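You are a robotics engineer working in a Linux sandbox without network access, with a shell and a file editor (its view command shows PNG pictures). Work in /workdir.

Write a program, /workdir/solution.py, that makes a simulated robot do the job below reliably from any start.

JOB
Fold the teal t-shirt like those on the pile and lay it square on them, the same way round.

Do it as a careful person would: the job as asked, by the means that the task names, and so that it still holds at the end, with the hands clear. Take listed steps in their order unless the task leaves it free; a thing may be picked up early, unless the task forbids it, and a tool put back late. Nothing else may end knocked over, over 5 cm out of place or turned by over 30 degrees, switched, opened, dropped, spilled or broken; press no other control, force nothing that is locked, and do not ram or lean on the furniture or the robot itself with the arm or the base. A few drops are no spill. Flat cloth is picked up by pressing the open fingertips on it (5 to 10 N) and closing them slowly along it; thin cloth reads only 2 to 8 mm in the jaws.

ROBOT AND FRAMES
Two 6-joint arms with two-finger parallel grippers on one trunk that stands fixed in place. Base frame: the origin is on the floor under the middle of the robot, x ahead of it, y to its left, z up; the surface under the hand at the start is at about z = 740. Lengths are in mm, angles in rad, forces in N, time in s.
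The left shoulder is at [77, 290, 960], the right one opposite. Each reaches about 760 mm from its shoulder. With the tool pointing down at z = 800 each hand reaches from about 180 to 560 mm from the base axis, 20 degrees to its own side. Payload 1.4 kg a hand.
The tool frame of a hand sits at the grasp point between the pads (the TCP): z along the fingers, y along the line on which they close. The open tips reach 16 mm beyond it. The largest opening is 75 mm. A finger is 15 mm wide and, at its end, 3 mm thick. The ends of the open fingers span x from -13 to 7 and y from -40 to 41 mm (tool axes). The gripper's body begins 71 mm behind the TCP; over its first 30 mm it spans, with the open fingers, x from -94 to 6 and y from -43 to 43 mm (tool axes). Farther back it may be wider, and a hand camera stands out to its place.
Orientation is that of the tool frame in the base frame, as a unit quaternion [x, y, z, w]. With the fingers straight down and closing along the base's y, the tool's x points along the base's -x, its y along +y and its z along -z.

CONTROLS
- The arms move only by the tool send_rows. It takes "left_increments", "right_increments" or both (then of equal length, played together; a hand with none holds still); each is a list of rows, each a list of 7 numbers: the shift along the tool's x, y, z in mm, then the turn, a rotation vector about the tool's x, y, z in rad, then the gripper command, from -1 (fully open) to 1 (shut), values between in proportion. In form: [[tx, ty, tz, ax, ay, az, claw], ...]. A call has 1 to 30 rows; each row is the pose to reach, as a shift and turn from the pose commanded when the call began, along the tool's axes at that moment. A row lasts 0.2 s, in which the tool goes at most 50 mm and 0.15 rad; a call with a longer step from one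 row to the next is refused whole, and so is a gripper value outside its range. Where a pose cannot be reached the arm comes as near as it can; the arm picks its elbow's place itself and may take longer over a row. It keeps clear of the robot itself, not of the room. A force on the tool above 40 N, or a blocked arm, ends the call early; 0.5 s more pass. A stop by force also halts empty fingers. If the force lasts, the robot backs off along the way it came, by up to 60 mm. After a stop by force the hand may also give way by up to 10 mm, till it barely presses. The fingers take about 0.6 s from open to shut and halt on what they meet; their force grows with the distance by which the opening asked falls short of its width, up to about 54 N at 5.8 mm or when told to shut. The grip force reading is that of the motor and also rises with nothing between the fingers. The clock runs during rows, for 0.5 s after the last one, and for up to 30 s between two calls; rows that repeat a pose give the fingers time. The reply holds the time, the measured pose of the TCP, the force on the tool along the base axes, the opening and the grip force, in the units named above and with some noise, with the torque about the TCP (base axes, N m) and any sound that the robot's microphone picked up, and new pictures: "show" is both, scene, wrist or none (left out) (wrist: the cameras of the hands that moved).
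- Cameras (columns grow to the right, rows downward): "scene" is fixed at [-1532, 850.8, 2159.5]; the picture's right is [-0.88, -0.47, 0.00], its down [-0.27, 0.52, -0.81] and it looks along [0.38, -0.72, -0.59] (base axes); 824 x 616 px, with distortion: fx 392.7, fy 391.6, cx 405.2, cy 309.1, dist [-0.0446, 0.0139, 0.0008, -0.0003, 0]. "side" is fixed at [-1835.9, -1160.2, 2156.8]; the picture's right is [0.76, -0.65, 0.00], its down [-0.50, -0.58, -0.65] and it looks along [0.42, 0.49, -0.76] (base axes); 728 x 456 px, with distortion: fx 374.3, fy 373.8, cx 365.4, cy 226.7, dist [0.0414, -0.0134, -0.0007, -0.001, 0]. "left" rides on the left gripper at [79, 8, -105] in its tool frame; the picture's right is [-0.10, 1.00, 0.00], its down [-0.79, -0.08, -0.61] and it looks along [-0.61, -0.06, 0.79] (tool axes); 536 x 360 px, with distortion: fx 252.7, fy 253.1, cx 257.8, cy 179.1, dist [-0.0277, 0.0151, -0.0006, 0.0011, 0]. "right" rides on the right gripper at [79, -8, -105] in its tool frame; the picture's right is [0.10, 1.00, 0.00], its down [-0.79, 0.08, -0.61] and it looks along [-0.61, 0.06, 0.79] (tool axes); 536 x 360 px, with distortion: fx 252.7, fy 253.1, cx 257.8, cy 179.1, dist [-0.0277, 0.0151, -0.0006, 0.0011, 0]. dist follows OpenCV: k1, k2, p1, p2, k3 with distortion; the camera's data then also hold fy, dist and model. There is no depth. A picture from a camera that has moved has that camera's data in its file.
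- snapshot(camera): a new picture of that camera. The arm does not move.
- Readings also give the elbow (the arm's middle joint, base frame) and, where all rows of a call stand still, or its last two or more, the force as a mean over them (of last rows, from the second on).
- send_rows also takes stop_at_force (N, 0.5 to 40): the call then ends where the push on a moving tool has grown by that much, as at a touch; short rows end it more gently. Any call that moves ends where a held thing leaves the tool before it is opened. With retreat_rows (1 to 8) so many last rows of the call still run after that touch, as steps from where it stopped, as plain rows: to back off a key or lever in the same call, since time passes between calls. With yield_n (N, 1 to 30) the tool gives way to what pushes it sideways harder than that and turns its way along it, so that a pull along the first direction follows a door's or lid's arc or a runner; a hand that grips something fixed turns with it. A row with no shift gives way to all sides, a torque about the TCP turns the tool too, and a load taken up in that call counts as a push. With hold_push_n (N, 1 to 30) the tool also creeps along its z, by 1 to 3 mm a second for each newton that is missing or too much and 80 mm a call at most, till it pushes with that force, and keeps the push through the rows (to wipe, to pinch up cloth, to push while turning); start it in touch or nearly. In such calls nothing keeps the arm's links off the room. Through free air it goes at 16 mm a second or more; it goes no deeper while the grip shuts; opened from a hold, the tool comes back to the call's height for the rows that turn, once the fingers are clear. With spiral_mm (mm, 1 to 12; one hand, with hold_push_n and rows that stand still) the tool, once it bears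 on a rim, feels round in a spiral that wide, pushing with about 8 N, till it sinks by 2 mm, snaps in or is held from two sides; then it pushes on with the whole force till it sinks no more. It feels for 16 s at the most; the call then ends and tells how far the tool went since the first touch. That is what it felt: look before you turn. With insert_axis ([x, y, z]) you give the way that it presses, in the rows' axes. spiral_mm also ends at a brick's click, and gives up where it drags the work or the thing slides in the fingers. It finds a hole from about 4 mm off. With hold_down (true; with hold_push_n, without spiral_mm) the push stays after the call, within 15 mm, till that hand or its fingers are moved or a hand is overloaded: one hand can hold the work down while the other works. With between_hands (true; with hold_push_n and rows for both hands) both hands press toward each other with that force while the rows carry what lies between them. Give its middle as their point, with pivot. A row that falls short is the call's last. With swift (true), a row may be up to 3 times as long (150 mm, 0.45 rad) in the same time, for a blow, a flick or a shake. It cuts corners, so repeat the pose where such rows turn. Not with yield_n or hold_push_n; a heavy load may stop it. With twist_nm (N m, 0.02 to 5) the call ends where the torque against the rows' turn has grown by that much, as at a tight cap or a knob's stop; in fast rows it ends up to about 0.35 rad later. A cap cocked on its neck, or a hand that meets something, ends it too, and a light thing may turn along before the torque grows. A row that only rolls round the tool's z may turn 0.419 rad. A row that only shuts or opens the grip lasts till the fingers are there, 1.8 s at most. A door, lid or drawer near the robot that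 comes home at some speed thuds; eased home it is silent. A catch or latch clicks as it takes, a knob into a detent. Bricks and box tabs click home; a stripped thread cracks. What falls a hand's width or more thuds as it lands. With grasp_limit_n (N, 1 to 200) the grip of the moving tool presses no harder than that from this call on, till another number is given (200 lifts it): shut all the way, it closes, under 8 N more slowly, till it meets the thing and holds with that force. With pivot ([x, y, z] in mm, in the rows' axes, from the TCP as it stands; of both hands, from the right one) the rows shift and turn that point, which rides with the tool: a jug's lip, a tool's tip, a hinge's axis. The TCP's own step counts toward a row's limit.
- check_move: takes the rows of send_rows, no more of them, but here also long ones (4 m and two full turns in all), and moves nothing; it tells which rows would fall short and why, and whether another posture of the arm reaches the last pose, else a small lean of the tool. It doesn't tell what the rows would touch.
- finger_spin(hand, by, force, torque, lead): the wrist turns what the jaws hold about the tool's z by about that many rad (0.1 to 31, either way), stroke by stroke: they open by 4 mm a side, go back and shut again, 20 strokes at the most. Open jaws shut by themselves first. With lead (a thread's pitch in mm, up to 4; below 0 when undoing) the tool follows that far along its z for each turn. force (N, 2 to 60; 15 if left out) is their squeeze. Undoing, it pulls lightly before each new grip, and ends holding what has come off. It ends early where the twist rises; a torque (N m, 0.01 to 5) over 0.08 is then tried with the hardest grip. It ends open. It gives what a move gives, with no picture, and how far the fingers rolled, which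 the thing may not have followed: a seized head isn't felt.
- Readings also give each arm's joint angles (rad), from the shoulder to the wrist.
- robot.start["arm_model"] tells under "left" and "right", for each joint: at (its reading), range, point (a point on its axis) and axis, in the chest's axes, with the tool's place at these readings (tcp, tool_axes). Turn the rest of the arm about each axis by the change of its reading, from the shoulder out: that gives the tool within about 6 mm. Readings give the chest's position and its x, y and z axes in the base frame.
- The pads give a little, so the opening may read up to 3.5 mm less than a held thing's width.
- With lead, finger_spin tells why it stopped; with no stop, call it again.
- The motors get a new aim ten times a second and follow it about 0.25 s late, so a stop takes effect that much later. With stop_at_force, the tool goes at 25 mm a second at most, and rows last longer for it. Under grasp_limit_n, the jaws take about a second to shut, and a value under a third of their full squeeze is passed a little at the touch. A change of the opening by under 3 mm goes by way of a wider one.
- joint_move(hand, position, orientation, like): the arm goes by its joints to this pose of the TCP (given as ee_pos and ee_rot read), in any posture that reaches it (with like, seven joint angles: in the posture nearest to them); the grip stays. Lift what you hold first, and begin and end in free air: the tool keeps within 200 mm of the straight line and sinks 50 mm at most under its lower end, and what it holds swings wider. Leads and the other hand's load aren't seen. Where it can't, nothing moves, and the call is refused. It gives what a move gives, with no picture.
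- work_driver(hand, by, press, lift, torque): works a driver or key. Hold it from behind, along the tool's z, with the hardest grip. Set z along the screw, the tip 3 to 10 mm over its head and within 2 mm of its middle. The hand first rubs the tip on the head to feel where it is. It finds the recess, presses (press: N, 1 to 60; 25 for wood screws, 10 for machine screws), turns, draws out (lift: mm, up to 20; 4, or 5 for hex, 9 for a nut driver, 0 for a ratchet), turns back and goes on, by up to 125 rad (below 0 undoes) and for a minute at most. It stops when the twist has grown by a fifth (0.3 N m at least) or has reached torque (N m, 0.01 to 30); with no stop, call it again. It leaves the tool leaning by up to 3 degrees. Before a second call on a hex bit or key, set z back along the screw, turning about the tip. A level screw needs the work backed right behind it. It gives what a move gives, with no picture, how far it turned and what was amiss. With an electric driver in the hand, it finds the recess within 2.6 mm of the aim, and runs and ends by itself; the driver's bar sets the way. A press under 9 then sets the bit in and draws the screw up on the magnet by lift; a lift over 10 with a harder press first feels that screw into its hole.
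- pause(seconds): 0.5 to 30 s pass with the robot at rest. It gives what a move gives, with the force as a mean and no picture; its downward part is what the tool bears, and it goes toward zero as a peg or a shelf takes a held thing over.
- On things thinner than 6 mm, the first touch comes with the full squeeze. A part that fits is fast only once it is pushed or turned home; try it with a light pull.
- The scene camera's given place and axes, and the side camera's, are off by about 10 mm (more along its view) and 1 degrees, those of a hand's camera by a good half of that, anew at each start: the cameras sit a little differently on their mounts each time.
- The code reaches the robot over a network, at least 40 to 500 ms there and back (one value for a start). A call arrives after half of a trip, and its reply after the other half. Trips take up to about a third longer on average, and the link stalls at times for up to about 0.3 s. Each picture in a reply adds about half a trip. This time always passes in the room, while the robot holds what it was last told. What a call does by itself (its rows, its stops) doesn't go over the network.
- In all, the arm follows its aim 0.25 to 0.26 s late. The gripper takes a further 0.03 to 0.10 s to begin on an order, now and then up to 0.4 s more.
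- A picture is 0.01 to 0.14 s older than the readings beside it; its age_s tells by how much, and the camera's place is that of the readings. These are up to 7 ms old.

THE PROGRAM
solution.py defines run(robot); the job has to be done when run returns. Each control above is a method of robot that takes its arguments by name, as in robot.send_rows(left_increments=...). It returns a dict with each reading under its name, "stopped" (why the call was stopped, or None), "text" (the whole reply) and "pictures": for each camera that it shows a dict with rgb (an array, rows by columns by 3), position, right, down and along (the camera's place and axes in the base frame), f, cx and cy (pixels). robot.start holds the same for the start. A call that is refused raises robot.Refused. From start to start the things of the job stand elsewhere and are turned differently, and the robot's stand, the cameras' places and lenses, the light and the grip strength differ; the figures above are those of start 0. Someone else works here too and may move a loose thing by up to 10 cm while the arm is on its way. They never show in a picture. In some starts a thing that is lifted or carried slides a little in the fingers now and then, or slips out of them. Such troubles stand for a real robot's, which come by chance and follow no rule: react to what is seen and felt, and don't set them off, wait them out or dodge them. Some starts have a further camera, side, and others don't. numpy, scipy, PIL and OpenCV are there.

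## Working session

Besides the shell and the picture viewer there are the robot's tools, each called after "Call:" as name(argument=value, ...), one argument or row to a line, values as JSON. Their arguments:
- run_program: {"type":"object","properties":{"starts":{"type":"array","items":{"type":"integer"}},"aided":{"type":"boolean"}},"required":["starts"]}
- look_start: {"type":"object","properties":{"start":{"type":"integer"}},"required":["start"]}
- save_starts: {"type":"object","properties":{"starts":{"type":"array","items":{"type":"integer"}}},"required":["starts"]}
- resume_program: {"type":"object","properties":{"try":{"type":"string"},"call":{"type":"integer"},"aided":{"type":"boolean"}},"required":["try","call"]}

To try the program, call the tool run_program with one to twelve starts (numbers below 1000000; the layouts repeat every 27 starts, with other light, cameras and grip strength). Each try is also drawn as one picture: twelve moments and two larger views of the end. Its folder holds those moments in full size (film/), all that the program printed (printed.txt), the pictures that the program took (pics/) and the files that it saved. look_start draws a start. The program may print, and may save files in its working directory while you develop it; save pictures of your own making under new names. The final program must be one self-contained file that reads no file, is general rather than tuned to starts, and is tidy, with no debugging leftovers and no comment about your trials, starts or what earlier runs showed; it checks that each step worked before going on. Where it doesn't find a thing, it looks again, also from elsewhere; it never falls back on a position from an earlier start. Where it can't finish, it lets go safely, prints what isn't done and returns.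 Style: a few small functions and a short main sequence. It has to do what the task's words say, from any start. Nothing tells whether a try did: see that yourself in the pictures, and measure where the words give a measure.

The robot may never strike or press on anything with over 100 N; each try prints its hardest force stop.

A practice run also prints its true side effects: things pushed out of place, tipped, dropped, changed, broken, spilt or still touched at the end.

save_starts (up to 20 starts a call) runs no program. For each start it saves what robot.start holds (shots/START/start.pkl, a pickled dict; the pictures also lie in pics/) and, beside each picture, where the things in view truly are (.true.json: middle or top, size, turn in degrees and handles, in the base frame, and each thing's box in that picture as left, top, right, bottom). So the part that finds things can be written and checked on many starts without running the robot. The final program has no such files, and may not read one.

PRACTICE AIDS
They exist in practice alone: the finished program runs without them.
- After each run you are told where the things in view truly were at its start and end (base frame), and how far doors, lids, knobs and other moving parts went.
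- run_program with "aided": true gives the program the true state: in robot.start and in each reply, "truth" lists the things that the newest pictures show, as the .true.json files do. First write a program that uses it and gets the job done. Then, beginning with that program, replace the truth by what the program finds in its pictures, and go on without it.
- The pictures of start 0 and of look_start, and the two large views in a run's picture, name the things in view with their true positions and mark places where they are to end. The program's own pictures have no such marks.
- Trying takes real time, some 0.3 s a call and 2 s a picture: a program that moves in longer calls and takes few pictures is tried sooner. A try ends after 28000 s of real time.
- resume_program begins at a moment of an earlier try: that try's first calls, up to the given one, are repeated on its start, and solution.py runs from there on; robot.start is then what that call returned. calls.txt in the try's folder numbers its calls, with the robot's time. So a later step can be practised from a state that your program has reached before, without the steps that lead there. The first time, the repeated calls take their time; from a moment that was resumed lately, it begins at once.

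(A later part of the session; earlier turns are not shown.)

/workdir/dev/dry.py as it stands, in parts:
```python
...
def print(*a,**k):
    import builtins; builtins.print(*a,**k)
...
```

View /workdir/dev/s.png

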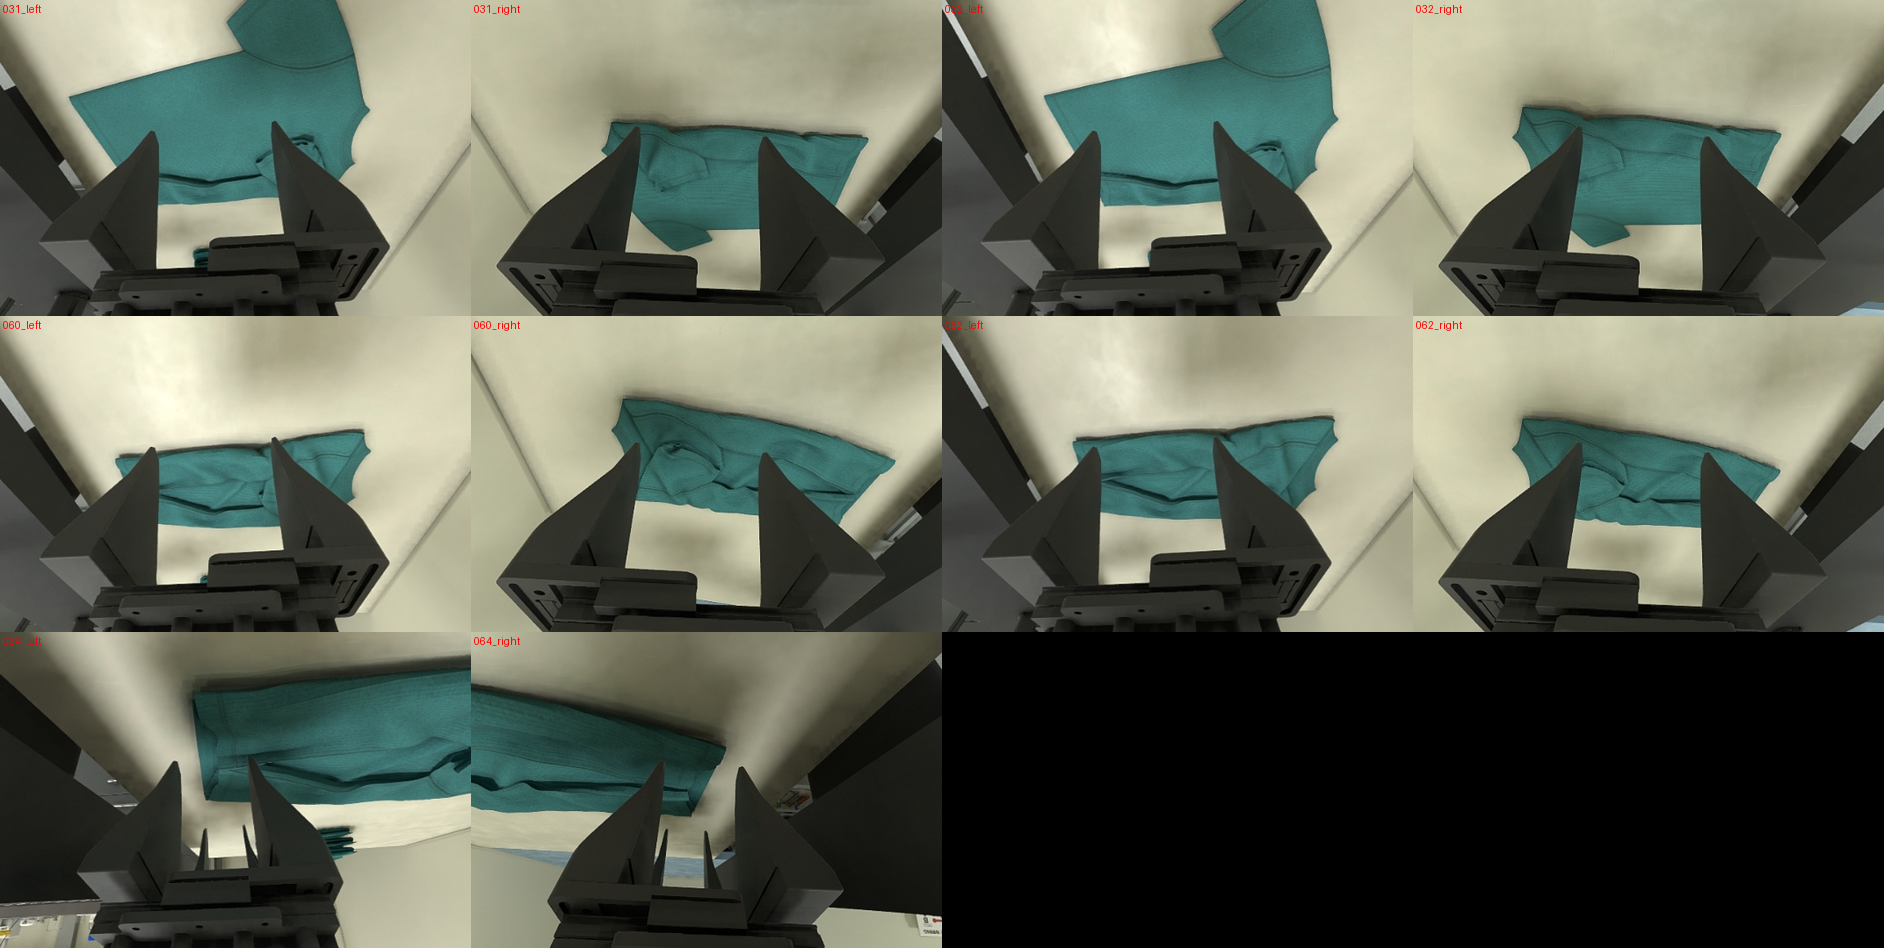

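```bash
cd /workdir && cat > dev/x7.py <<'E'
import re,glob,sys,numpy as np
for r in sys.argv[1:]:
    f=r+'/log.txt'; L=open(f).read()
    try:
        i=L.index('> fold_in_half'); t=eval(re.findall(r"truth (\{.*\})",L[:i])[-1]); loc=re.findall(r"< locate (.*)",L[:i])[-1]
        j=L.index('< press',i)
    except ValueError: continue
    c=np.array(t['corners']); h=c[np.argsort(c[:,0])[:2]]; h=h[np.argsort(-h[:,1])]
    line=L[:j].strip().split('\n')[-1]
    a={s:np.array(x.split(),float)+np.array(e.split(),float) for s,x,e in re.findall(r'([lr]) aim \[(.*?)\] err \[(.*?)\]',line)}
    w=re.findall(r' w([\d.]+)',L[j:].split('\n')[1])
    print(f[5:-8].ljust(14),'hem',h[0],h[1],'width',h[0,1]-h[1,1],'inside l %.0f r %.0f apart %.0f'%(h[0,1]-a['l'][1],a['r'][1]-h[1,1],a['l'][1]-a['r'][1]),w,loc[:38])
E
python3 dev/x7.py runs/03[239]_* runs/043_*
```

```text
032_start10    hem [241.  81. 750.] [224. -78. 747.] width 159.0 inside l 42 r -7 apart 124 ['2.7', '0.0'] ['[209.6 -17.4   0.3]', [], 191.1, 21.
032_start11    hem [243.  83. 747.] [229. -79. 748.] width 162.0 inside l 39 r 0 apart 122 ['2.6', '1.4'] ['[217.1 -10.5   0.3]', [], 188.0, 16.
032_start14    hem [235.  83. 750.] [228. -78. 754.] width 161.0 inside l 32 r 18 apart 111 ['3.9', '3.8'] ['[217.5  -7.5  -0.7]', [], 189.4, 12.
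032_start17    hem [231.  80. 753.] [221. -77. 743.] width 157.0 inside l 24 r 24 apart 108 ['3.8', '3.3'] ['[207.1  -4.5  -0.5]', [], 187.6, 15.
032_start19    hem [232.  74. 742.] [232. -78. 748.] width 152.0 inside l 29 r -3 apart 126 ['3.9', '1.7'] ['[213.5 -14.    1.6]', [], 181.9, 19.
032_start2     hem [241.  85. 750.] [229. -87. 746.] width 172.0 inside l 33 r 24 apart 115 ['6.8', '4.7'] ['[224.4  -7.4  -0.8]', [], 188.5, 8.5
032_start4     hem [243.  80. 742.] [231. -88. 754.] width 168.0 inside l 32 r 18 apart 118 ['3.4', '3.4'] ['[221.8 -11.4  -0.3]', [], 194.3, 14.
032_start5     hem [240.  69. 743.] [228. -85. 742.] width 154.0 inside l 10 r 20 apart 125 ['2.4', '2.3'] ['[220.7  -2.3  -1.4]', [], 187.7, 14.
032_start6     hem [240.  82. 753.] [229. -99. 742.] width 181.0 inside l 34 r 22 apart 126 ['2.8', '3.1'] ['[218.5 -12.3  -1.9]', [], 203.1, 10.
032_start8     hem [235.  76. 744.] [230. -97. 752.] width 173.0 inside l 24 r 28 apart 121 ['4.4', '3.6'] ['[220.7  -8.9  -0.7]', [], 189.9, 10.
032_start9     hem [237.  70. 754.] [227. -91. 753.] width 161.0 inside l 25 r 16 apart 120 ['3.3', '2.7'] ['[215.8 -15.2   0.6]', [], 195.6, 14.
033_start28    hem [238.  87. 750.] [228. -86. 746.] width 173.0 inside l 34 r 14 apart 125 ['6.4', '2.7'] ['[216.7  -9.    0.1]', [], 192.1, 15.
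033_start30    hem [231.  63. 743.] [ 231. -109.  752.] width 172.0 inside l 35 r 34 apart 103 ['2.7', '3.3'] ['[211.7 -22.5   1.3]', [], 194.4, 14.
033_start31    hem [241.  87. 748.] [227. -86. 747.] width 173.0 inside l 23 r 23 apart 127 ['3.0', '3.2'] ['[228.    1.9  -3. ]', [], 192.1, 3.6
033_start32    hem [240.  79. 745.] [234. -99. 753.] width 178.0 inside l 20 r 29 apart 129 ['5.2', '3.2'] ['[222.8  -4.5  -0.9]', [], 194.8, 13.
033_start40    hem [233.  62. 742.] [226. -92. 745.] width 154.0 inside l 23 r 6 apart 125 ['2.9', '2.5'] ['[211.2 -22.8   1.4]', [], 193.1, 19.
033_start43    hem [238.  80. 753.] [230. -96. 751.] width 176.0 inside l 44 r 15 apart 117 ['4.7', '3.1'] ['[218.  -18.2   0.8]', [], 201.9, 15.
033_start46    hem [234.  86. 751.] [224. -64. 754.] width 150.0 inside l 32 r -12 apart 131 ['2.6', '1.2'] ['[209.8  -8.4  -0.2]', [], 187.2, 17.
033_start48    hem [224.  65. 743.] [240. -97. 749.] width 162.0 inside l 1 r 36 apart 125 ['1.8', '3.7'] ['[219.   -3.3   2. ]', [], 173.4, 9.2
033_start50    hem [233.  69. 742.] [223. -86. 744.] width 155.0 inside l 20 r 38 apart 97 ['2.6', '4.0'] ['[206.4 -15.6   1. ]', [], 187.3, 22.
033_start51    hem [238.  82. 753.] [229. -98. 746.] width 180.0 inside l 25 r 44 apart 110 ['3.9', '3.3'] ['[220.3  -4.1  -1. ]', [], 198.0, 12.
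033_start53    hem [235.  80. 743.] [227. -86. 744.] width 166.0 inside l 38 r 5 apart 122 ['2.6', '2.3'] ['[221.1 -16.9   0.7]', [], 188.2, 10.
039_start1002  hem [237.  71. 753.] [224. -96. 742.] width 167.0 inside l 40 r 26 apart 102 ['5.0', '4.2'] ['[215.8 -24.    1.5]', [], 198.2, 16.
039_start1004  hem [241.  69. 754.] [229. -98. 742.] width 167.0 inside l 15 r 26 apart 126 ['2.7', '2.9'] ['[220.8  -8.2  -0.7]', [], 190.5, 12.
039_start1006  hem [241.  78. 751.] [227. -82. 745.] width 160.0 inside l 22 r 10 apart 128 ['2.6', '2.6'] ['[214.2  -8.1   0.1]', [], 186.6, 18.
039_start1010  hem [240.  81. 746.] [225. -88. 752.] width 169.0 inside l 31 r 22 apart 116 ['2.6', '3.7'] ['[215.4 -13.3  -0.7]', [], 193.0, 14.
039_start1012  hem [239.  71. 742.] [226. -83. 744.] width 154.0 inside l 30 r 4 apart 120 ['2.9', '1.5'] ['[214.  -14.    0.8]', [], 186.2, 18.
039_start1015  hem [234.  71. 742.] [226. -92. 749.] width 163.0 inside l 27 r 11 apart 125 ['3.8', '2.6'] ['[219.2 -18.4   1.8]', [], 197.7, 13.
039_start1017  hem [237.  69. 745.] [233. -95. 742.] width 164.0 inside l 10 r 27 apart 128 ['3.6', '2.6'] ['[220.2  -2.2  -3.3]', [], 190.6, 13.
039_start1020  hem [222.  77. 749.] [236. -90. 752.] width 167.0 inside l 8 r 37 apart 122 ['3.4', '3.0'] ['[214.6   4.7   1. ]', [], 187.1, 10.
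039_start1024  hem [242.  77. 752.] [234. -85. 754.] width 162.0 inside l 16 r 24 apart 122 ['5.5', '3.2'] ['[220.4  -2.5  -0.7]', [], 192.0, 15.
039_start1025  hem [240.  92. 747.] [228. -72. 746.] width 164.0 inside l 26 r 26 apart 112 ['3.0', '6.8'] ['[219.2   4.   -1.7]', [], 176.3, 12.
039_start32    hem [242.  67. 748.] [230. -96. 746.] width 163.0 inside l 33 r 8 apart 122 ['2.8', '2.8'] ['[215.6 -21.    2.6]', [], 196.7, 22.
039_start57    hem [233.  68. 742.] [224. -97. 742.] width 165.0 inside l 35 r 10 apart 120 ['2.6', '2.1'] ['[213.8 -24.5   1.7]', [], 198.6, 17.
043_start1006  hem [239.  78. 753.] [227. -76. 746.] width 154.0 inside l 22 r -0 apart 132 ['3.5', '2.1'] ['[217.   -8.3   0.2]', [], 182.6, 14.
043_start44    hem [228.  76. 746.] [219. -84. 748.] width 160.0 inside l 19 r 15 apart 126 ['3.5', '2.6'] ['[209.2  -4.6  -1.4]', [], 192.1, 13.
043_start46    hem [227.  74. 752.] [220. -84. 749.] width 158.0 inside l 29 r 2 apart 127 ['3.4', '2.4'] ['[203.  -19.3   1.4]', [], 194.8, 20.
043_start50    hem [237.  71. 746.] [219. -82. 744.] width 153.0 inside l 32 r 24 apart 98 ['2.8', '3.7'] ['[202.7 -12.5  -0.6]', [], 187.5, 20.
```

```bash
cd /workdir && md5sum solution.py dev/final_044.py && wc -l src/*.py && cat src/a_head.py src/b_arms.py
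```

```text
782071b94840d1cd2ff88d36d80c9ad7  solution.py
782071b94840d1cd2ff88d36d80c9ad7  dev/final_044.py
  124 src/a_head.py
  197 src/b_arms.py
  138 src/c_see.py
  129 src/d_find.py
  178 src/e_fold.py
  107 src/f_stack.py
  873 total
"""Folds the teal t-shirt like those on the pile and lays it square on them."""
from collections import namedtuple
from contextlib import suppress

import cv2
import numpy as np
from scipy.ndimage import gaussian_filter1d, map_coordinates
from scipy.optimize import least_squares
from scipy.spatial.transform import Rotation

TABLE = 740.0       # height of the work top, mm
TIP = 16.0          # the fingertips lie this far beyond the TCP
OPEN = 75.0         # widest opening of the jaws
PILE_TOP = 62.0     # height of the pile above the table
BEAM_X = 165.0      # front of the robot's cross-beam, which is as high as the pile's top
WORK_X = 243.0      # the hem lies this far ahead while the shirt is folded
TABLE_RGB = (206, 196, 167)     # each camera is balanced so that the work top has this colour
UP = np.array([0.0, 0.0, 1.0])

# Half outlines as (along, across) in mm: the flat shirt from its hem, a folded one from its middle.
SHIRT_HALF = [(0, 166.5), (262, 166), (249, 203), (334, 257), (346.5, 252.5), (377.5, 200),
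              (404, 150), (435, 70), (448, 52.5), (437, 30), (432, 0)]
FOLDED_HALF = [(-110, 0), (-109, 70), (-100, 85), (0, 90), (83, 92), (97, 68), (110, 49),
               (100, 28), (96, 0)]

Pose = namedtuple("Pose", "tip axes gap")       # fingertips' middle, tool axes, opening
Camera = namedtuple("Camera", "matrix dist axes place")
View = namedtuple("View", "hand joints picture rgb")


class Trouble(Exception):
    """A step that did not work."""


# ---------------------------------------------------------------- geometry

def turn(vector):
    """Rotation matrix of a rotation vector."""
    return cv2.Rodrigues(np.asarray(vector, float))[0]


def turn_between(a, b):
    """Rotation vector that takes the axes a to the axes b."""
    return Rotation.from_matrix(b @ a.T).as_rotvec()


def heading(degrees):
    return np.array([np.cos(np.radians(degrees)), np.sin(np.radians(degrees)), 0.0])


def pointing(yaw, lean=0.0, toward=None):
    """Tool axes: fingers down and turned by yaw, then with the tips leaning toward a heading."""
    tilt = np.radians(lean) * np.cross(heading(yaw if toward is None else toward), UP)
    return turn(tilt) @ turn(np.radians(yaw) * UP) @ np.diag([-1.0, 1.0, -1.0])


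def tilted(yaw, ahead=0.0, leftward=0.0, roll=0.0):
    """Tool axes with the tips leaning ahead and to the left of a heading, rolled anticlockwise."""
    toward = yaw + np.degrees(np.arctan2(leftward, ahead))
    return pointing(yaw + roll, np.hypot(ahead, leftward), toward)


def raised(pose, by, gap=None):
    return Pose(pose.tip + by * UP, pose.axes, pose.gap if gap is None else gap)


class Frame(namedtuple("Frame", "x y yaw")):
    """Where a thing lies: its origin and the heading of its collar."""

    def at(self, along, across, height=0.0):
        origin = np.array([self.x, self.y, TABLE + height])
        return origin + along * heading(self.yaw) + across * heading(self.yaw + 90)

    def moved(self, along, across):
        return Frame(*self.at(along, across)[:2], self.yaw)

    def toward(self, other, share):
        return Frame(*(np.array(self) + share * (np.array(other) - self)))

    def local(self, points):
        axes = np.array([heading(self.yaw)[:2], heading(self.yaw + 90)[:2]])
        return (np.asarray(points)[..., :2] - [self.x, self.y]) @ axes.T


def joined(left, right):
    """A whole outline from its two halves."""
    right = np.array(right, float)
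    return np.vstack([left, right[right[:, 1] > 0][::-1] * [1, -1]])


class Shirt(namedtuple("Shirt", "frame spread width start beside", defaults=((1, -1), 186.0, 0.0, None))):
    """The shirt on the table: its frame, the sides that are still spread out (1 left, -1 right), its
    width between the side folds, how far along its near end lies, and the pile once it lies beside it."""

    def outline(self):
        folded = [(self.start, self.width / 2), (422, self.width / 2)] + SHIRT_HALF[-4:]
        return joined(*(SHIRT_HALF if side in self.spread else folded for side in (1, -1)))

    @property
    def halved(self):
        return self.start > 120

    @property
    def middle(self):
        return self.frame.moved((self.start + 445) / 2, 0)

    def beyond(self, points):
        return outside(self.frame.local(points), self.outline())


def outside(points, outline):
    """Signed distance of points from an outline, positive outside it."""
    side = np.roll(outline, -1, 0) - outline
    offset = points[:, None] - outline
    share = np.clip((offset * side).sum(2) / (side * side).sum(1), 0, 1)
    distance = np.linalg.norm(offset - share[..., None] * side, axis=2).min(1)
    spans = (offset[..., 1] > 0) != (offset[..., 1] > side[:, 1])
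    left = (side[:, 0] * offset[..., 1] - side[:, 1] * offset[..., 0]) * side[:, 1] > 0
    return np.where((spans & left).sum(1) % 2, -distance, distance)


SHIRT = joined(SHIRT_HALF, SHIRT_HALF)
FOLDED = joined(FOLDED_HALF, FOLDED_HALF)


# ---------------------------------------------------------------- arms

class Hand:
    """One arm: its kinematics, its calibration and the pose that it was last given."""
    JOINTS = [0, 1, 3, 4, 5, 6]
    FRICTION_LAG = np.radians([0.35, 1.2, 1.0, 0.8, 0.7, 0.7])

    def __init__(self, start, side):
        model = start["arm_model"][side]
        chest, origin = np.array(start["chest axes"]).T, np.array(start["chest position"])
        self.side, self.sign = side, 1 if side == "left" else -1
        self.zero, self.range, points, axes = (
            np.array(model[key])[self.JOINTS] for key in ("at", "range", "point", "axis"))
        self.points, self.hinges = points @ chest.T + origin, axes @ chest.T
        self.tcp = chest @ model["tcp"] + origin
        self.tool = Rotation.from_matrix(chest @ np.array(model["tool_axes"]).T).as_matrix()
        self.offset = np.zeros(6)       # true joint angles less the read ones
        self.shift = np.zeros(3)        # true place of the arm less the read one
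        self.mount = np.zeros(6)        # turn and shift of the camera on its mount
        colours = start["pictures"][side]["rgb"].reshape(-1, 3)
        self.balance = TABLE_RGB / np.median(colours[colours[:, 0] >= np.percentile(colours[:, 0], 85)], axis=0)
        self.gap = OPEN
        self.taken_from = None          # where it last pinched an edge, and the way off the cloth
        self.astray = False             # the robot's own aim may differ from the pose last given
        self.restart(start)

    def restart(self, reply):
        """Takes the measured pose for the commanded one."""
        self.joints, self.lead = self.read_joints(reply), np.zeros(6)
        self.sent = self.forward(self.joints)[:2]

    def read_joints(self, reply):
        return np.array(reply[self.side + "_joint angles"])[self.JOINTS]

    def forward(self, joints):
        """TCP, tool axes, and the joints' points and axes."""
        spin, shift, points, hinges = np.eye(3), np.zeros(3), [], []
        for point, hinge, angle in zip(self.points, self.hinges, joints - self.zero):
            points.append(spin @ point + shift)
            hinges.append(spin @ hinge)
            spin = spin @ turn(hinge * angle)
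            shift = points[-1] - spin @ point
        return spin @ self.tcp + shift, spin @ self.tool, np.array(points), np.array(hinges)

    def truly(self, joints):
        """The same for the real arm that has these readings."""
        tcp, axes, points, hinges = self.forward(joints + self.offset)
        return tcp + self.shift, axes, points + self.shift, hinges

    def pose_at(self, joints):
        tcp, axes = self.truly(joints)[:2]
        return Pose(tcp + TIP * axes[:, 2], axes, self.gap)

    @property
    def pose(self):
        return self.pose_at(self.joints)

    def solve(self, pose, joints=None, margin=0.04):
        """The joint readings that truly give a pose, and by how much they miss it."""
        joints = self.joints if joints is None else joints
        low, high = self.range[:, 0] + margin, self.range[:, 1] - margin
        low[2], high[2] = 0.48, high[2] - 0.1       # the elbow stays well bent
        for _ in range(40):
            tcp, axes, points, hinges = self.truly(joints)
            tip = tcp + TIP * axes[:, 2]
            miss = np.r_[pose.tip - tip, 100 * turn_between(axes, pose.axes)]
            slopes = np.vstack([np.cross(hinges, tip - points).T, 100 * hinges.T])
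            for _ in range(2):
                step = np.linalg.solve(slopes.T @ slopes + 30 * np.eye(6), slopes.T @ miss)
                slopes[:, ((joints <= low) & (step < 0)) | ((joints >= high) & (step > 0))] = 0
            longest = np.abs(step).max()
            joints = np.clip(joints + step * min(1, 0.3 / (longest + 1e-9)), low, high)
            if longest < 5e-4:
                break
        return joints, np.linalg.norm(miss)

    def reaching(self, tip, axes, gap, hinge=None, bent=0.95):
        """A pose at this point that leans about the hinge just enough to keep the elbow bent."""
        tip, leans = np.array(tip, float), np.arange(0, 66, 2)
        if hinge is None:
            hinge = np.cross(tip - self.points[0], UP)
        else:
            leans = sorted([*leans, *-leans[1:]], key=abs)
        for lean in np.radians(leans):
            pose = Pose(tip, turn(lean * hinge / np.linalg.norm(hinge)) @ axes, gap)
            joints, miss = self.solve(pose, self.zero, 0.1)
            if miss < 1 and joints[2] > bent:
                return pose
        raise Trouble(f"the {self.side} hand does not reach {np.round(tip)}")

    def command(self, pose):
        """The pose to send for a true one: calibrated, and led so as to overcome friction."""
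        joints = self.solve(pose)[0]
        self.lead = np.clip(self.lead + 4 * (joints - self.joints),
                            -self.FRICTION_LAG, self.FRICTION_LAG)
        self.joints, self.gap = joints, pose.gap
        return (*self.forward(joints + self.lead)[:2], pose.gap)

    def view(self, reply):
        picture = reply["pictures"][self.side]
        return View(self, self.read_joints(reply), picture, (picture["rgb"] * self.balance).astype(np.float32))

    def camera(self, view):
        """The camera of a view, where it truly was."""
        picture = view.picture
        read_tcp, read_axes = self.forward(view.joints)[:2]
        tcp, axes = self.truly(view.joints)[:2]
        looks = np.array([picture["right"], picture["down"], picture["along"]]).T
        place = read_axes.T @ (picture["position"] - read_tcp) + self.mount[3:]
        matrix = np.array([[picture["f"], 0, picture["cx"]],
                           [0, picture.get("fy", picture["f"]), picture["cy"]], [0, 0, 1]])
        return Camera(matrix, np.array(picture.get("dist", np.zeros(5)), float),
                      axes @ turn(self.mount[:3]) @ read_axes.T @ looks, tcp + axes @ place)


def between(a, b, share):
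    return Pose(a[0] + share * (b[0] - a[0]), turn(share * turn_between(a[1], b[1])) @ a[1],
                a[2] + share * (b[2] - a[2]))


def rows_needed(a, b, step, spin):
    return int(np.ceil(max(np.linalg.norm(b[0] - a[0]) / step,
                           np.linalg.norm(turn_between(a[1], b[1])) / spin, 1e-6)))


class Arms:
    """Moves the two hands together through true poses."""

    def __init__(self, robot):
        self.robot, self.reply = robot, robot.start
        self.left, self.right = Hand(robot.start, "left"), Hand(robot.start, "right")
        self.hands = (self.left, self.right)

    def move(self, routes, step=32.0, rows=1, rest=0, look=False, pressing=False):
        """Leads each hand through its list of poses, `step` mm a row; returns its views if asked.

        A hand that is `pressing` is aimed below the table, and need not be able to get there."""
        last = {hand: hand.pose for hand in routes}
        sent = {hand: [(*hand.sent, hand.gap)] for hand in routes}
        for goals in zip(*routes.values()):
            goals = dict(zip(routes, goals))
            count = max(rows, *(rows_needed(last[h], goals[h], step, 0.11) for h in routes))
            for k in range(1, count + 1):
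                aims = {h: h.command(between(last[h], goals[h], k / count)) for h in routes}
                parts = max(rows_needed(sent[h][-1], aims[h], 48, 0.145) for h in routes)
                for hand, path in sent.items():
                    path += [between(path[-1], aims[hand], (n + 1) / parts) for n in range(parts)]
            last = goals
        paths = {hand: path[1:] + path[-1:] * rest for hand, path in sent.items()}
        total = len(next(iter(paths.values())))
        for first in range(0, total, 30):
            self.send({hand: path[first:first + 30] for hand, path in paths.items()},
                      "wrist" if look and first + 30 >= total else "none", pressing)
        return self.views(routes) if look else None

    def send(self, paths, show, pressing):
        rows = {}
        for hand, path in paths.items():
            tcp, axes = hand.sent
            rows[hand.side + "_increments"] = [
                [*(axes.T @ (p - tcp)).tolist(), *(axes.T @ turn_between(axes, r)).tolist(),
                 float(np.clip(1 - 2 * gap / OPEN, -1, 1))] for p, r, gap in path]
            hand.sent = path[-1][:2]
        self.reply = self.robot.send_rows(show=show, **rows)
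        if self.reply["stopped"] or self.fell_short:
            for hand in paths:
                hand.astray = True
            if self.reply["stopped"] or not pressing:
                for hand in paths:
                    hand.restart(self.reply)
                raise Trouble(self.reply["stopped"] or "a hand could not get where it had to")

    @property
    def fell_short(self):
        return "out of reach" in self.reply["text"]

    def views(self, hands):
        return [hand.view(self.reply) for hand in hands]

    def settle(self, hands):
        """Ties the robot's own aim to the pose that was last given; in free air only."""
        for hand in [hand for hand in hands if hand.astray]:
            with suppress(self.robot.Refused):
                self.reply = self.robot.joint_move(
                    hand=hand.side, position=hand.sent[0].tolist(),
                    orientation=Rotation.from_matrix(hand.sent[1]).as_quat().tolist())
                hand.astray = False

    def other(self, hand):
        return self.right if hand is self.left else self.left

    def push(self, hand):
        return self.reply[hand.side + "_wrist_force"][2]

    def holds(self, hand):
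        return hand.gap == 0 and 0.8 < self.reply[hand.side + "_gripper_width"] < 18
```

```bash
cd /workdir && cat src/c_see.py src/d_find.py
```

```text
# ---------------------------------------------------------------- seeing

def tealness(rgb):
    smooth = cv2.GaussianBlur(rgb, (0, 0), 0.8)
    return (smooth[..., 1] - smooth[..., 0]) / (smooth[..., 1] + smooth[..., 0] + 10)


def cloth_mask(rgb):
    return cv2.morphologyEx((tealness(rgb) > 0.13).astype(np.uint8), cv2.MORPH_OPEN, np.ones((3, 3)))


def cloth_edges(rgb):
    """For each teal patch, the sub-pixel points where it meets the bright table."""
    red, steps, patches = rgb[..., 0], np.arange(-5, 5.1, 0.5), []
    for contour in cv2.findContours(cloth_mask(rgb), cv2.RETR_EXTERNAL, cv2.CHAIN_APPROX_NONE)[0]:
        if len(contour) < 60:
            continue
        line = gaussian_filter1d(contour[:, 0].astype(float), 2, axis=0, mode="wrap")
        normal = (np.roll(line, -1, 0) - np.roll(line, 1, 0))[:, ::-1] * [-1, 1]
        normal /= np.linalg.norm(normal, axis=1, keepdims=True) + 1e-9
        probes = line[:, None] + normal[:, None] * steps[:, None]
        level = map_coordinates(red, [probes[..., 1], probes[..., 0]], order=1, mode="nearest")
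        inner, outer = level[:, :3].mean(1), level[:, -4:].mean(1)
        dark = np.clip((outer[:, None] - level) / np.maximum(outer - inner, 1)[:, None], 0, 1)
        lit = np.where(line[:, 1] < 0.37 * len(red), 45, 90)    # lower down, dim may be a finger
        clear = ((outer > 1.7 * inner) & (outer > lit) & (line > 6).all(1)
                 & (line < [red.shape[1] - 7, red.shape[0] - 7]).all(1))
        if clear.sum() > 12:
            patches.append((line + normal * (0.5 * dark.sum(1) - 5.25)[:, None])[clear])
    return patches


def rays(camera, pixels):
    """Lines of sight through pixels, in the camera's axes."""
    flat = cv2.undistortPoints(np.asarray(pixels, float).reshape(-1, 1, 2), camera.matrix, camera.dist)
    return np.c_[flat[:, 0], np.ones(len(flat))]


def on_level(camera, sights, height):
    """Where lines of sight meet the level `height` above the table."""
    sights = sights @ camera.axes.T
    return camera.place + sights * ((TABLE + height - camera.place[2]) / np.minimum(sights[:, 2:], -0.05))


def pixels_of(camera, points):
    local = (np.asarray(points, float) - camera.place) @ camera.axes
    flat = local[..., :2] / np.maximum(local[..., 2:], 1e-3)
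    square = np.minimum((flat ** 2).sum(-1, keepdims=True), 4)
    flat = flat * (1 + camera.dist[0] * square + camera.dist[1] * square ** 2)
    return flat * np.diag(camera.matrix)[:2] + camera.matrix[:2, 2]


def fingertips(views):
    """Pixels of the two open fingertips: the tops of what is dark grey in all of a hand's views."""
    dark = np.all([(tealness(v.rgb) < 0.08) & (v.rgb.max(2) < 110) for v in views], axis=0)
    dark = np.argwhere(cv2.morphologyEx(dark.astype(np.uint8), cv2.MORPH_OPEN, np.ones((3, 3))))[:, ::-1]
    hand, tips = views[0].hand, []
    pose = hand.pose_at(views[0].joints)
    for side in (-1, 1):
        expected = pixels_of(hand.camera(views[0]), pose.tip + side * 40 * pose.axes[:, 1])
        near = dark[(np.abs(dark - expected) < 55).all(1)]
        if not len(near):
            raise Trouble("the fingers do not show in the hand's camera")
        top = near[:, 1].min()
        tips.append((near[near[:, 1] <= top + 2, 0].mean(), top - 0.5))
    return np.array(tips)


def thinned(points, most):
    return points[np.linspace(0, len(points) - 1, min(most, len(points))).astype(int)]


def edge_sights(view, wanted, height, most=60):
    """Lines of sight to the edges of those teal patches whose points on the level are `wanted`."""
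    camera = view.hand.camera(view)
    patches = [rays(camera, patch) for patch in cloth_edges(view.rgb)]
    patches = [p for p in patches if wanted(on_level(camera, p, height))]
    return thinned(np.vstack(patches), most) if patches else np.zeros((0, 3))


def guess_shirt(views):
    """The flat shirt's rough place: where its outline best meets the teal edges."""
    points = thinned(np.vstack([on_level(v.hand.camera(v), edge_sights(v, len, 3), 3) for v in views]), 200)
    points = points[np.linalg.norm(points[:, :2], axis=1) < 1000]
    if len(points) < 40:
        return None
    middle = np.median(points, axis=0)
    fits = []
    for yaw in range(0, 360, 30):
        for aside in (0, 150):
            origin = middle - 240 * heading(yaw) + aside * heading(90)
            fits.append(least_squares(lambda x: outside(Frame(*x).local(points), SHIRT), [*origin[:2], yaw],
                                      loss="cauchy", f_scale=25, max_nfev=15))
    x, y, yaw = min(fits, key=lambda fit: fit.cost).x
    return Frame(x, y, (yaw + 180) % 360 - 180)


def shirt_sights(view, shirt, slack):
    return edge_sights(view, lambda p: np.median(outside(shirt.local(p), SHIRT)) < slack, 3)


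def outline_misses(view, sights, shirt):
    camera = view.hand.camera(view)
    points = on_level(camera, sights, 3)
    return outside(shirt.local(points), SHIRT) * 300 / np.linalg.norm(points - camera.place, axis=1)


def calibrate(hands, views, shirt):
    """Fits the arms' offsets, the cameras' mounts and the shirt's place to all the views.

    Returns the shirt's frame and the worst view's miss in mm."""
    scale = np.repeat([0.012, 0.06, 25.0, 0.01, 7.0], 3)
    own = {hand: [v for v in views if v.hand is hand] for hand in hands}
    tips = {hand: rays(hand.camera(own[hand][0]), fingertips(own[hand])) for hand in hands}
    sights = [shirt_sights(view, shirt, 60) for view in views]

    def misses(x, spread):
        terms = [x[:30]]
        for hand, part in zip(hands, x[:30].reshape(2, 15)):
            hand.offset, hand.shift, hand.mount = np.split(part * scale, [6, 9])
            view = own[hand][0]
            camera, pose = hand.camera(view), hand.pose_at(view.joints)
            place, ways = (camera.place - pose.tip) @ pose.axes, tips[hand] @ camera.axes.T @ pose.axes
            found = (place - ways * place[2] / ways[:, 2:])[:, :2]
            terms.append(2 * (found - [[2.5, -40.3], [2.5, 40.3]]).ravel())
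            terms.append((hand.truly(view.joints)[0] - hand.forward(view.joints)[0]) / 4)
        edge = np.concatenate([outline_misses(v, s, Frame(*x[30:])) for v, s in zip(views, sights)])
        return np.concatenate(terms + [np.sign(edge) * np.sqrt(np.log1p((edge / spread) ** 2)) / 2])

    x = np.r_[np.zeros(30), shirt]
    for spread in (25, 6, 2):
        x = least_squares(misses, x, args=(spread,), max_nfev=10).x
    misses(x, 2)
    shirt = Frame(*x[30:])
    return shirt, max(np.median(np.abs(outline_misses(v, s, shirt))) if len(s) > 20 else np.inf
                      for v, s in zip(views, sights))


def survey(arms):
    """Looks at the flat shirt from several sides and calibrates the arms on it."""
    middle, others = 40.0, [220.0, -140.0, 40.0]
    while others:
        views = []
        for x, y, yaw, lean in ((330, 150, 0, 0), (390, 240, 45, 0), (420, 270, 90, 10)):
            views += arms.move({h: [h.reaching([x, middle + h.sign * y, 935], pointing(-h.sign * yaw, lean), OPEN)]
                                for h in arms.hands}, rest=2, look=True)
        middle, frame = others.pop(0), guess_shirt(views)
        if frame is None:
            continue
        with suppress(Trouble):
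            frame, miss = calibrate(arms.hands, views, frame)
            if miss < 2.5:
                return Shirt(frame)
            middle = np.clip(frame.at(220, 0)[1], -140, 220)
    raise Trouble("no flat teal shirt is to be seen")


def edge_points(view, height, wanted=len, most=150):
    """The edges of the wanted teal patches, put on the level `height` above the table."""
    return on_level(view.hand.camera(view), edge_sights(view, wanted, height, most), height)


def fitted(misses, guess, spreads=(20, 3)):
    """Robust least squares from coarse to fine; returns the values and their misses."""
    for spread in spreads:
        fit = least_squares(misses, guess, loss="cauchy", f_scale=spread, max_nfev=25)
        guess = fit.x
    return fit.x, np.abs(fit.fun)


def stand_by(hand):
    return Pose(np.array([380, hand.sign * 300, 920.0]), pointing(0), OPEN)


def look_down(arms, hand, frame):
    """A view from right above a folded shirt, with the other hand out of the way."""
    lean, other = np.interp(hand.sign * frame.y, [100, 300], [0, 20]), arms.other(hand)
    tip = frame.at(-5 - max(0, frame.x - 480), hand.sign * (45 - 2.5 * lean), 230 + 2 * lean)
    way = tip - hand.points[0]
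    yaw = hand.sign * np.clip(hand.sign * frame.yaw, hand.sign * np.degrees(np.arctan2(way[1], way[0])) - 20, 45)
    pose = hand.reaching(tip, tilted(yaw, 0, hand.sign * lean, -hand.sign * 90), OPEN, heading(yaw - 90))
    return arms.move({hand: [pose], other: [stand_by(other)]}, rest=2, look=True)[0]


def overview(arms, shirt):
    """The shirt's edge points. Till it is halved, each hand sees those on its own side."""
    def near(points):
        return np.percentile(shirt.beyond(points), 30) < 45

    if shirt.halved:
        hand = arms.left if shirt.middle.y > 50 else arms.right
        points = edge_points(look_down(arms, hand, shirt.middle), 10, near, 300)
        return points[outside(shirt.beside.local(points), FOLDED) > shirt.beyond(points)] if shirt.beside else points
    frame, kept = shirt.frame, []
    poses = {h: [h.reaching(frame.at(220 - h.sign * 40, h.sign * 175, 190),
                            pointing(frame.yaw - h.sign * 90), OPEN)] for h in arms.hands}
    for view in arms.move(poses, rest=2, look=True):
        points = edge_points(view, 3 if view.hand.sign in shirt.spread else 6, near, 300)
        kept.append(points[view.hand.sign * frame.local(points)[:, 1] > -15])
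    return thinned(np.vstack(kept), 300)


def locate(arms, shirt):
    """Finds the shirt anew, and checks that it is folded as far as it is thought to be."""
    def placed(x):
        return shirt._replace(frame=Frame(*x[:3]), width=x[3], start=x[4])

    known = np.array([*shirt.frame, shirt.width, shirt.start])
    guess = known
    for _ in range(3):
        points = overview(arms, placed(guess))
        if len(points) < 80:
            guess = known + [60, 0, 0, 0, 0]
            continue
        x, miss = fitted(lambda x: np.r_[placed(x).beyond(points), (x - known)[3:] / 4], guess, (50, 15, 3))
        found, moved, guess = placed(x), np.linalg.norm((x - guess)[:2]), x
        if np.median(miss) < 4.5 and np.percentile(miss, 90) < 35 and moved < 40:
            loose = ~np.isin(np.sign(found.frame.local(points)[:, 1]), shirt.spread) & (found.beyond(points) > 35)
            if loose.sum() > 12 or np.abs(x - known)[3:].max() > 45:
                raise Trouble("a fold is not where it should be")
            return found
        if np.linalg.norm((x - known)[:2]) > 160:
            guess = known
    raise Trouble("the shirt does not lie as expected")


def edge_shift(view, shirt, spot, height):
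    """By how much the cloth's edges round a spot lie off where they are thought to be."""
    points = edge_points(view, height, most=1000)
    away = np.linalg.norm(points - spot, axis=1)
    radius = 75 if (away < 75).sum() >= 40 else 140     # shadow may hide the nearest edges
    points = thinned(points[away < radius], 120)
    if len(points) >= 15:
        shift, miss = fitted(lambda x: np.r_[shirt.beyond(points[:, :2] - x), 0.5 * x], [0.0, 0.0])
        if np.median(miss) < 5 and np.linalg.norm(shift) < 50:
            return np.r_[shift, 0]
    raise Trouble("the cloth's edge is not under the hand")


def fit_pile(points, guesses):
    """The pile's frame that brings the most points onto its outline, and their number."""
    fits = [fitted(lambda x: outside(Frame(*x).local(points), FOLDED), guess) for guess in guesses]
    (x, y, yaw), miss = min(fits, key=lambda fit: np.log1p((fit[1] / 3) ** 2).sum())
    return Frame(x, y, (yaw + 180) % 360 - 180), (miss < 5).sum()


def find_pile(arms, shirt):
    """The hand on the pile's side, and the pile's frame as seen from right above it."""
    def apart(points):
        return np.percentile(shirt.beyond(points), 75) > 70 and np.ptp(points, axis=0).max() < 550

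    for hand, y in [(hand, y) for y in (390, 520, 270) for hand in arms.hands[::-1]]:
        pile = Frame(380, hand.sign * y, 0)
        for look in range(4):
            points = edge_points(look_down(arms, hand, pile), 48, apart, 200)
            points = points[shirt.beyond(points) > 25]
            if len(points) < 60:
                break
            middle, last = (points.min(0) + points.max(0))[:2] / 2, pile
            pile, count = fit_pile(points, [(*middle, yaw) for yaw in range(0, 360, 45)])
            if count < 0.6 * len(points):
                pile = Frame(*middle, 0)
            elif look and np.hypot(*last.local(middle)) < 40:
                return hand, pile
    raise Trouble("the pile is not to be seen")
```

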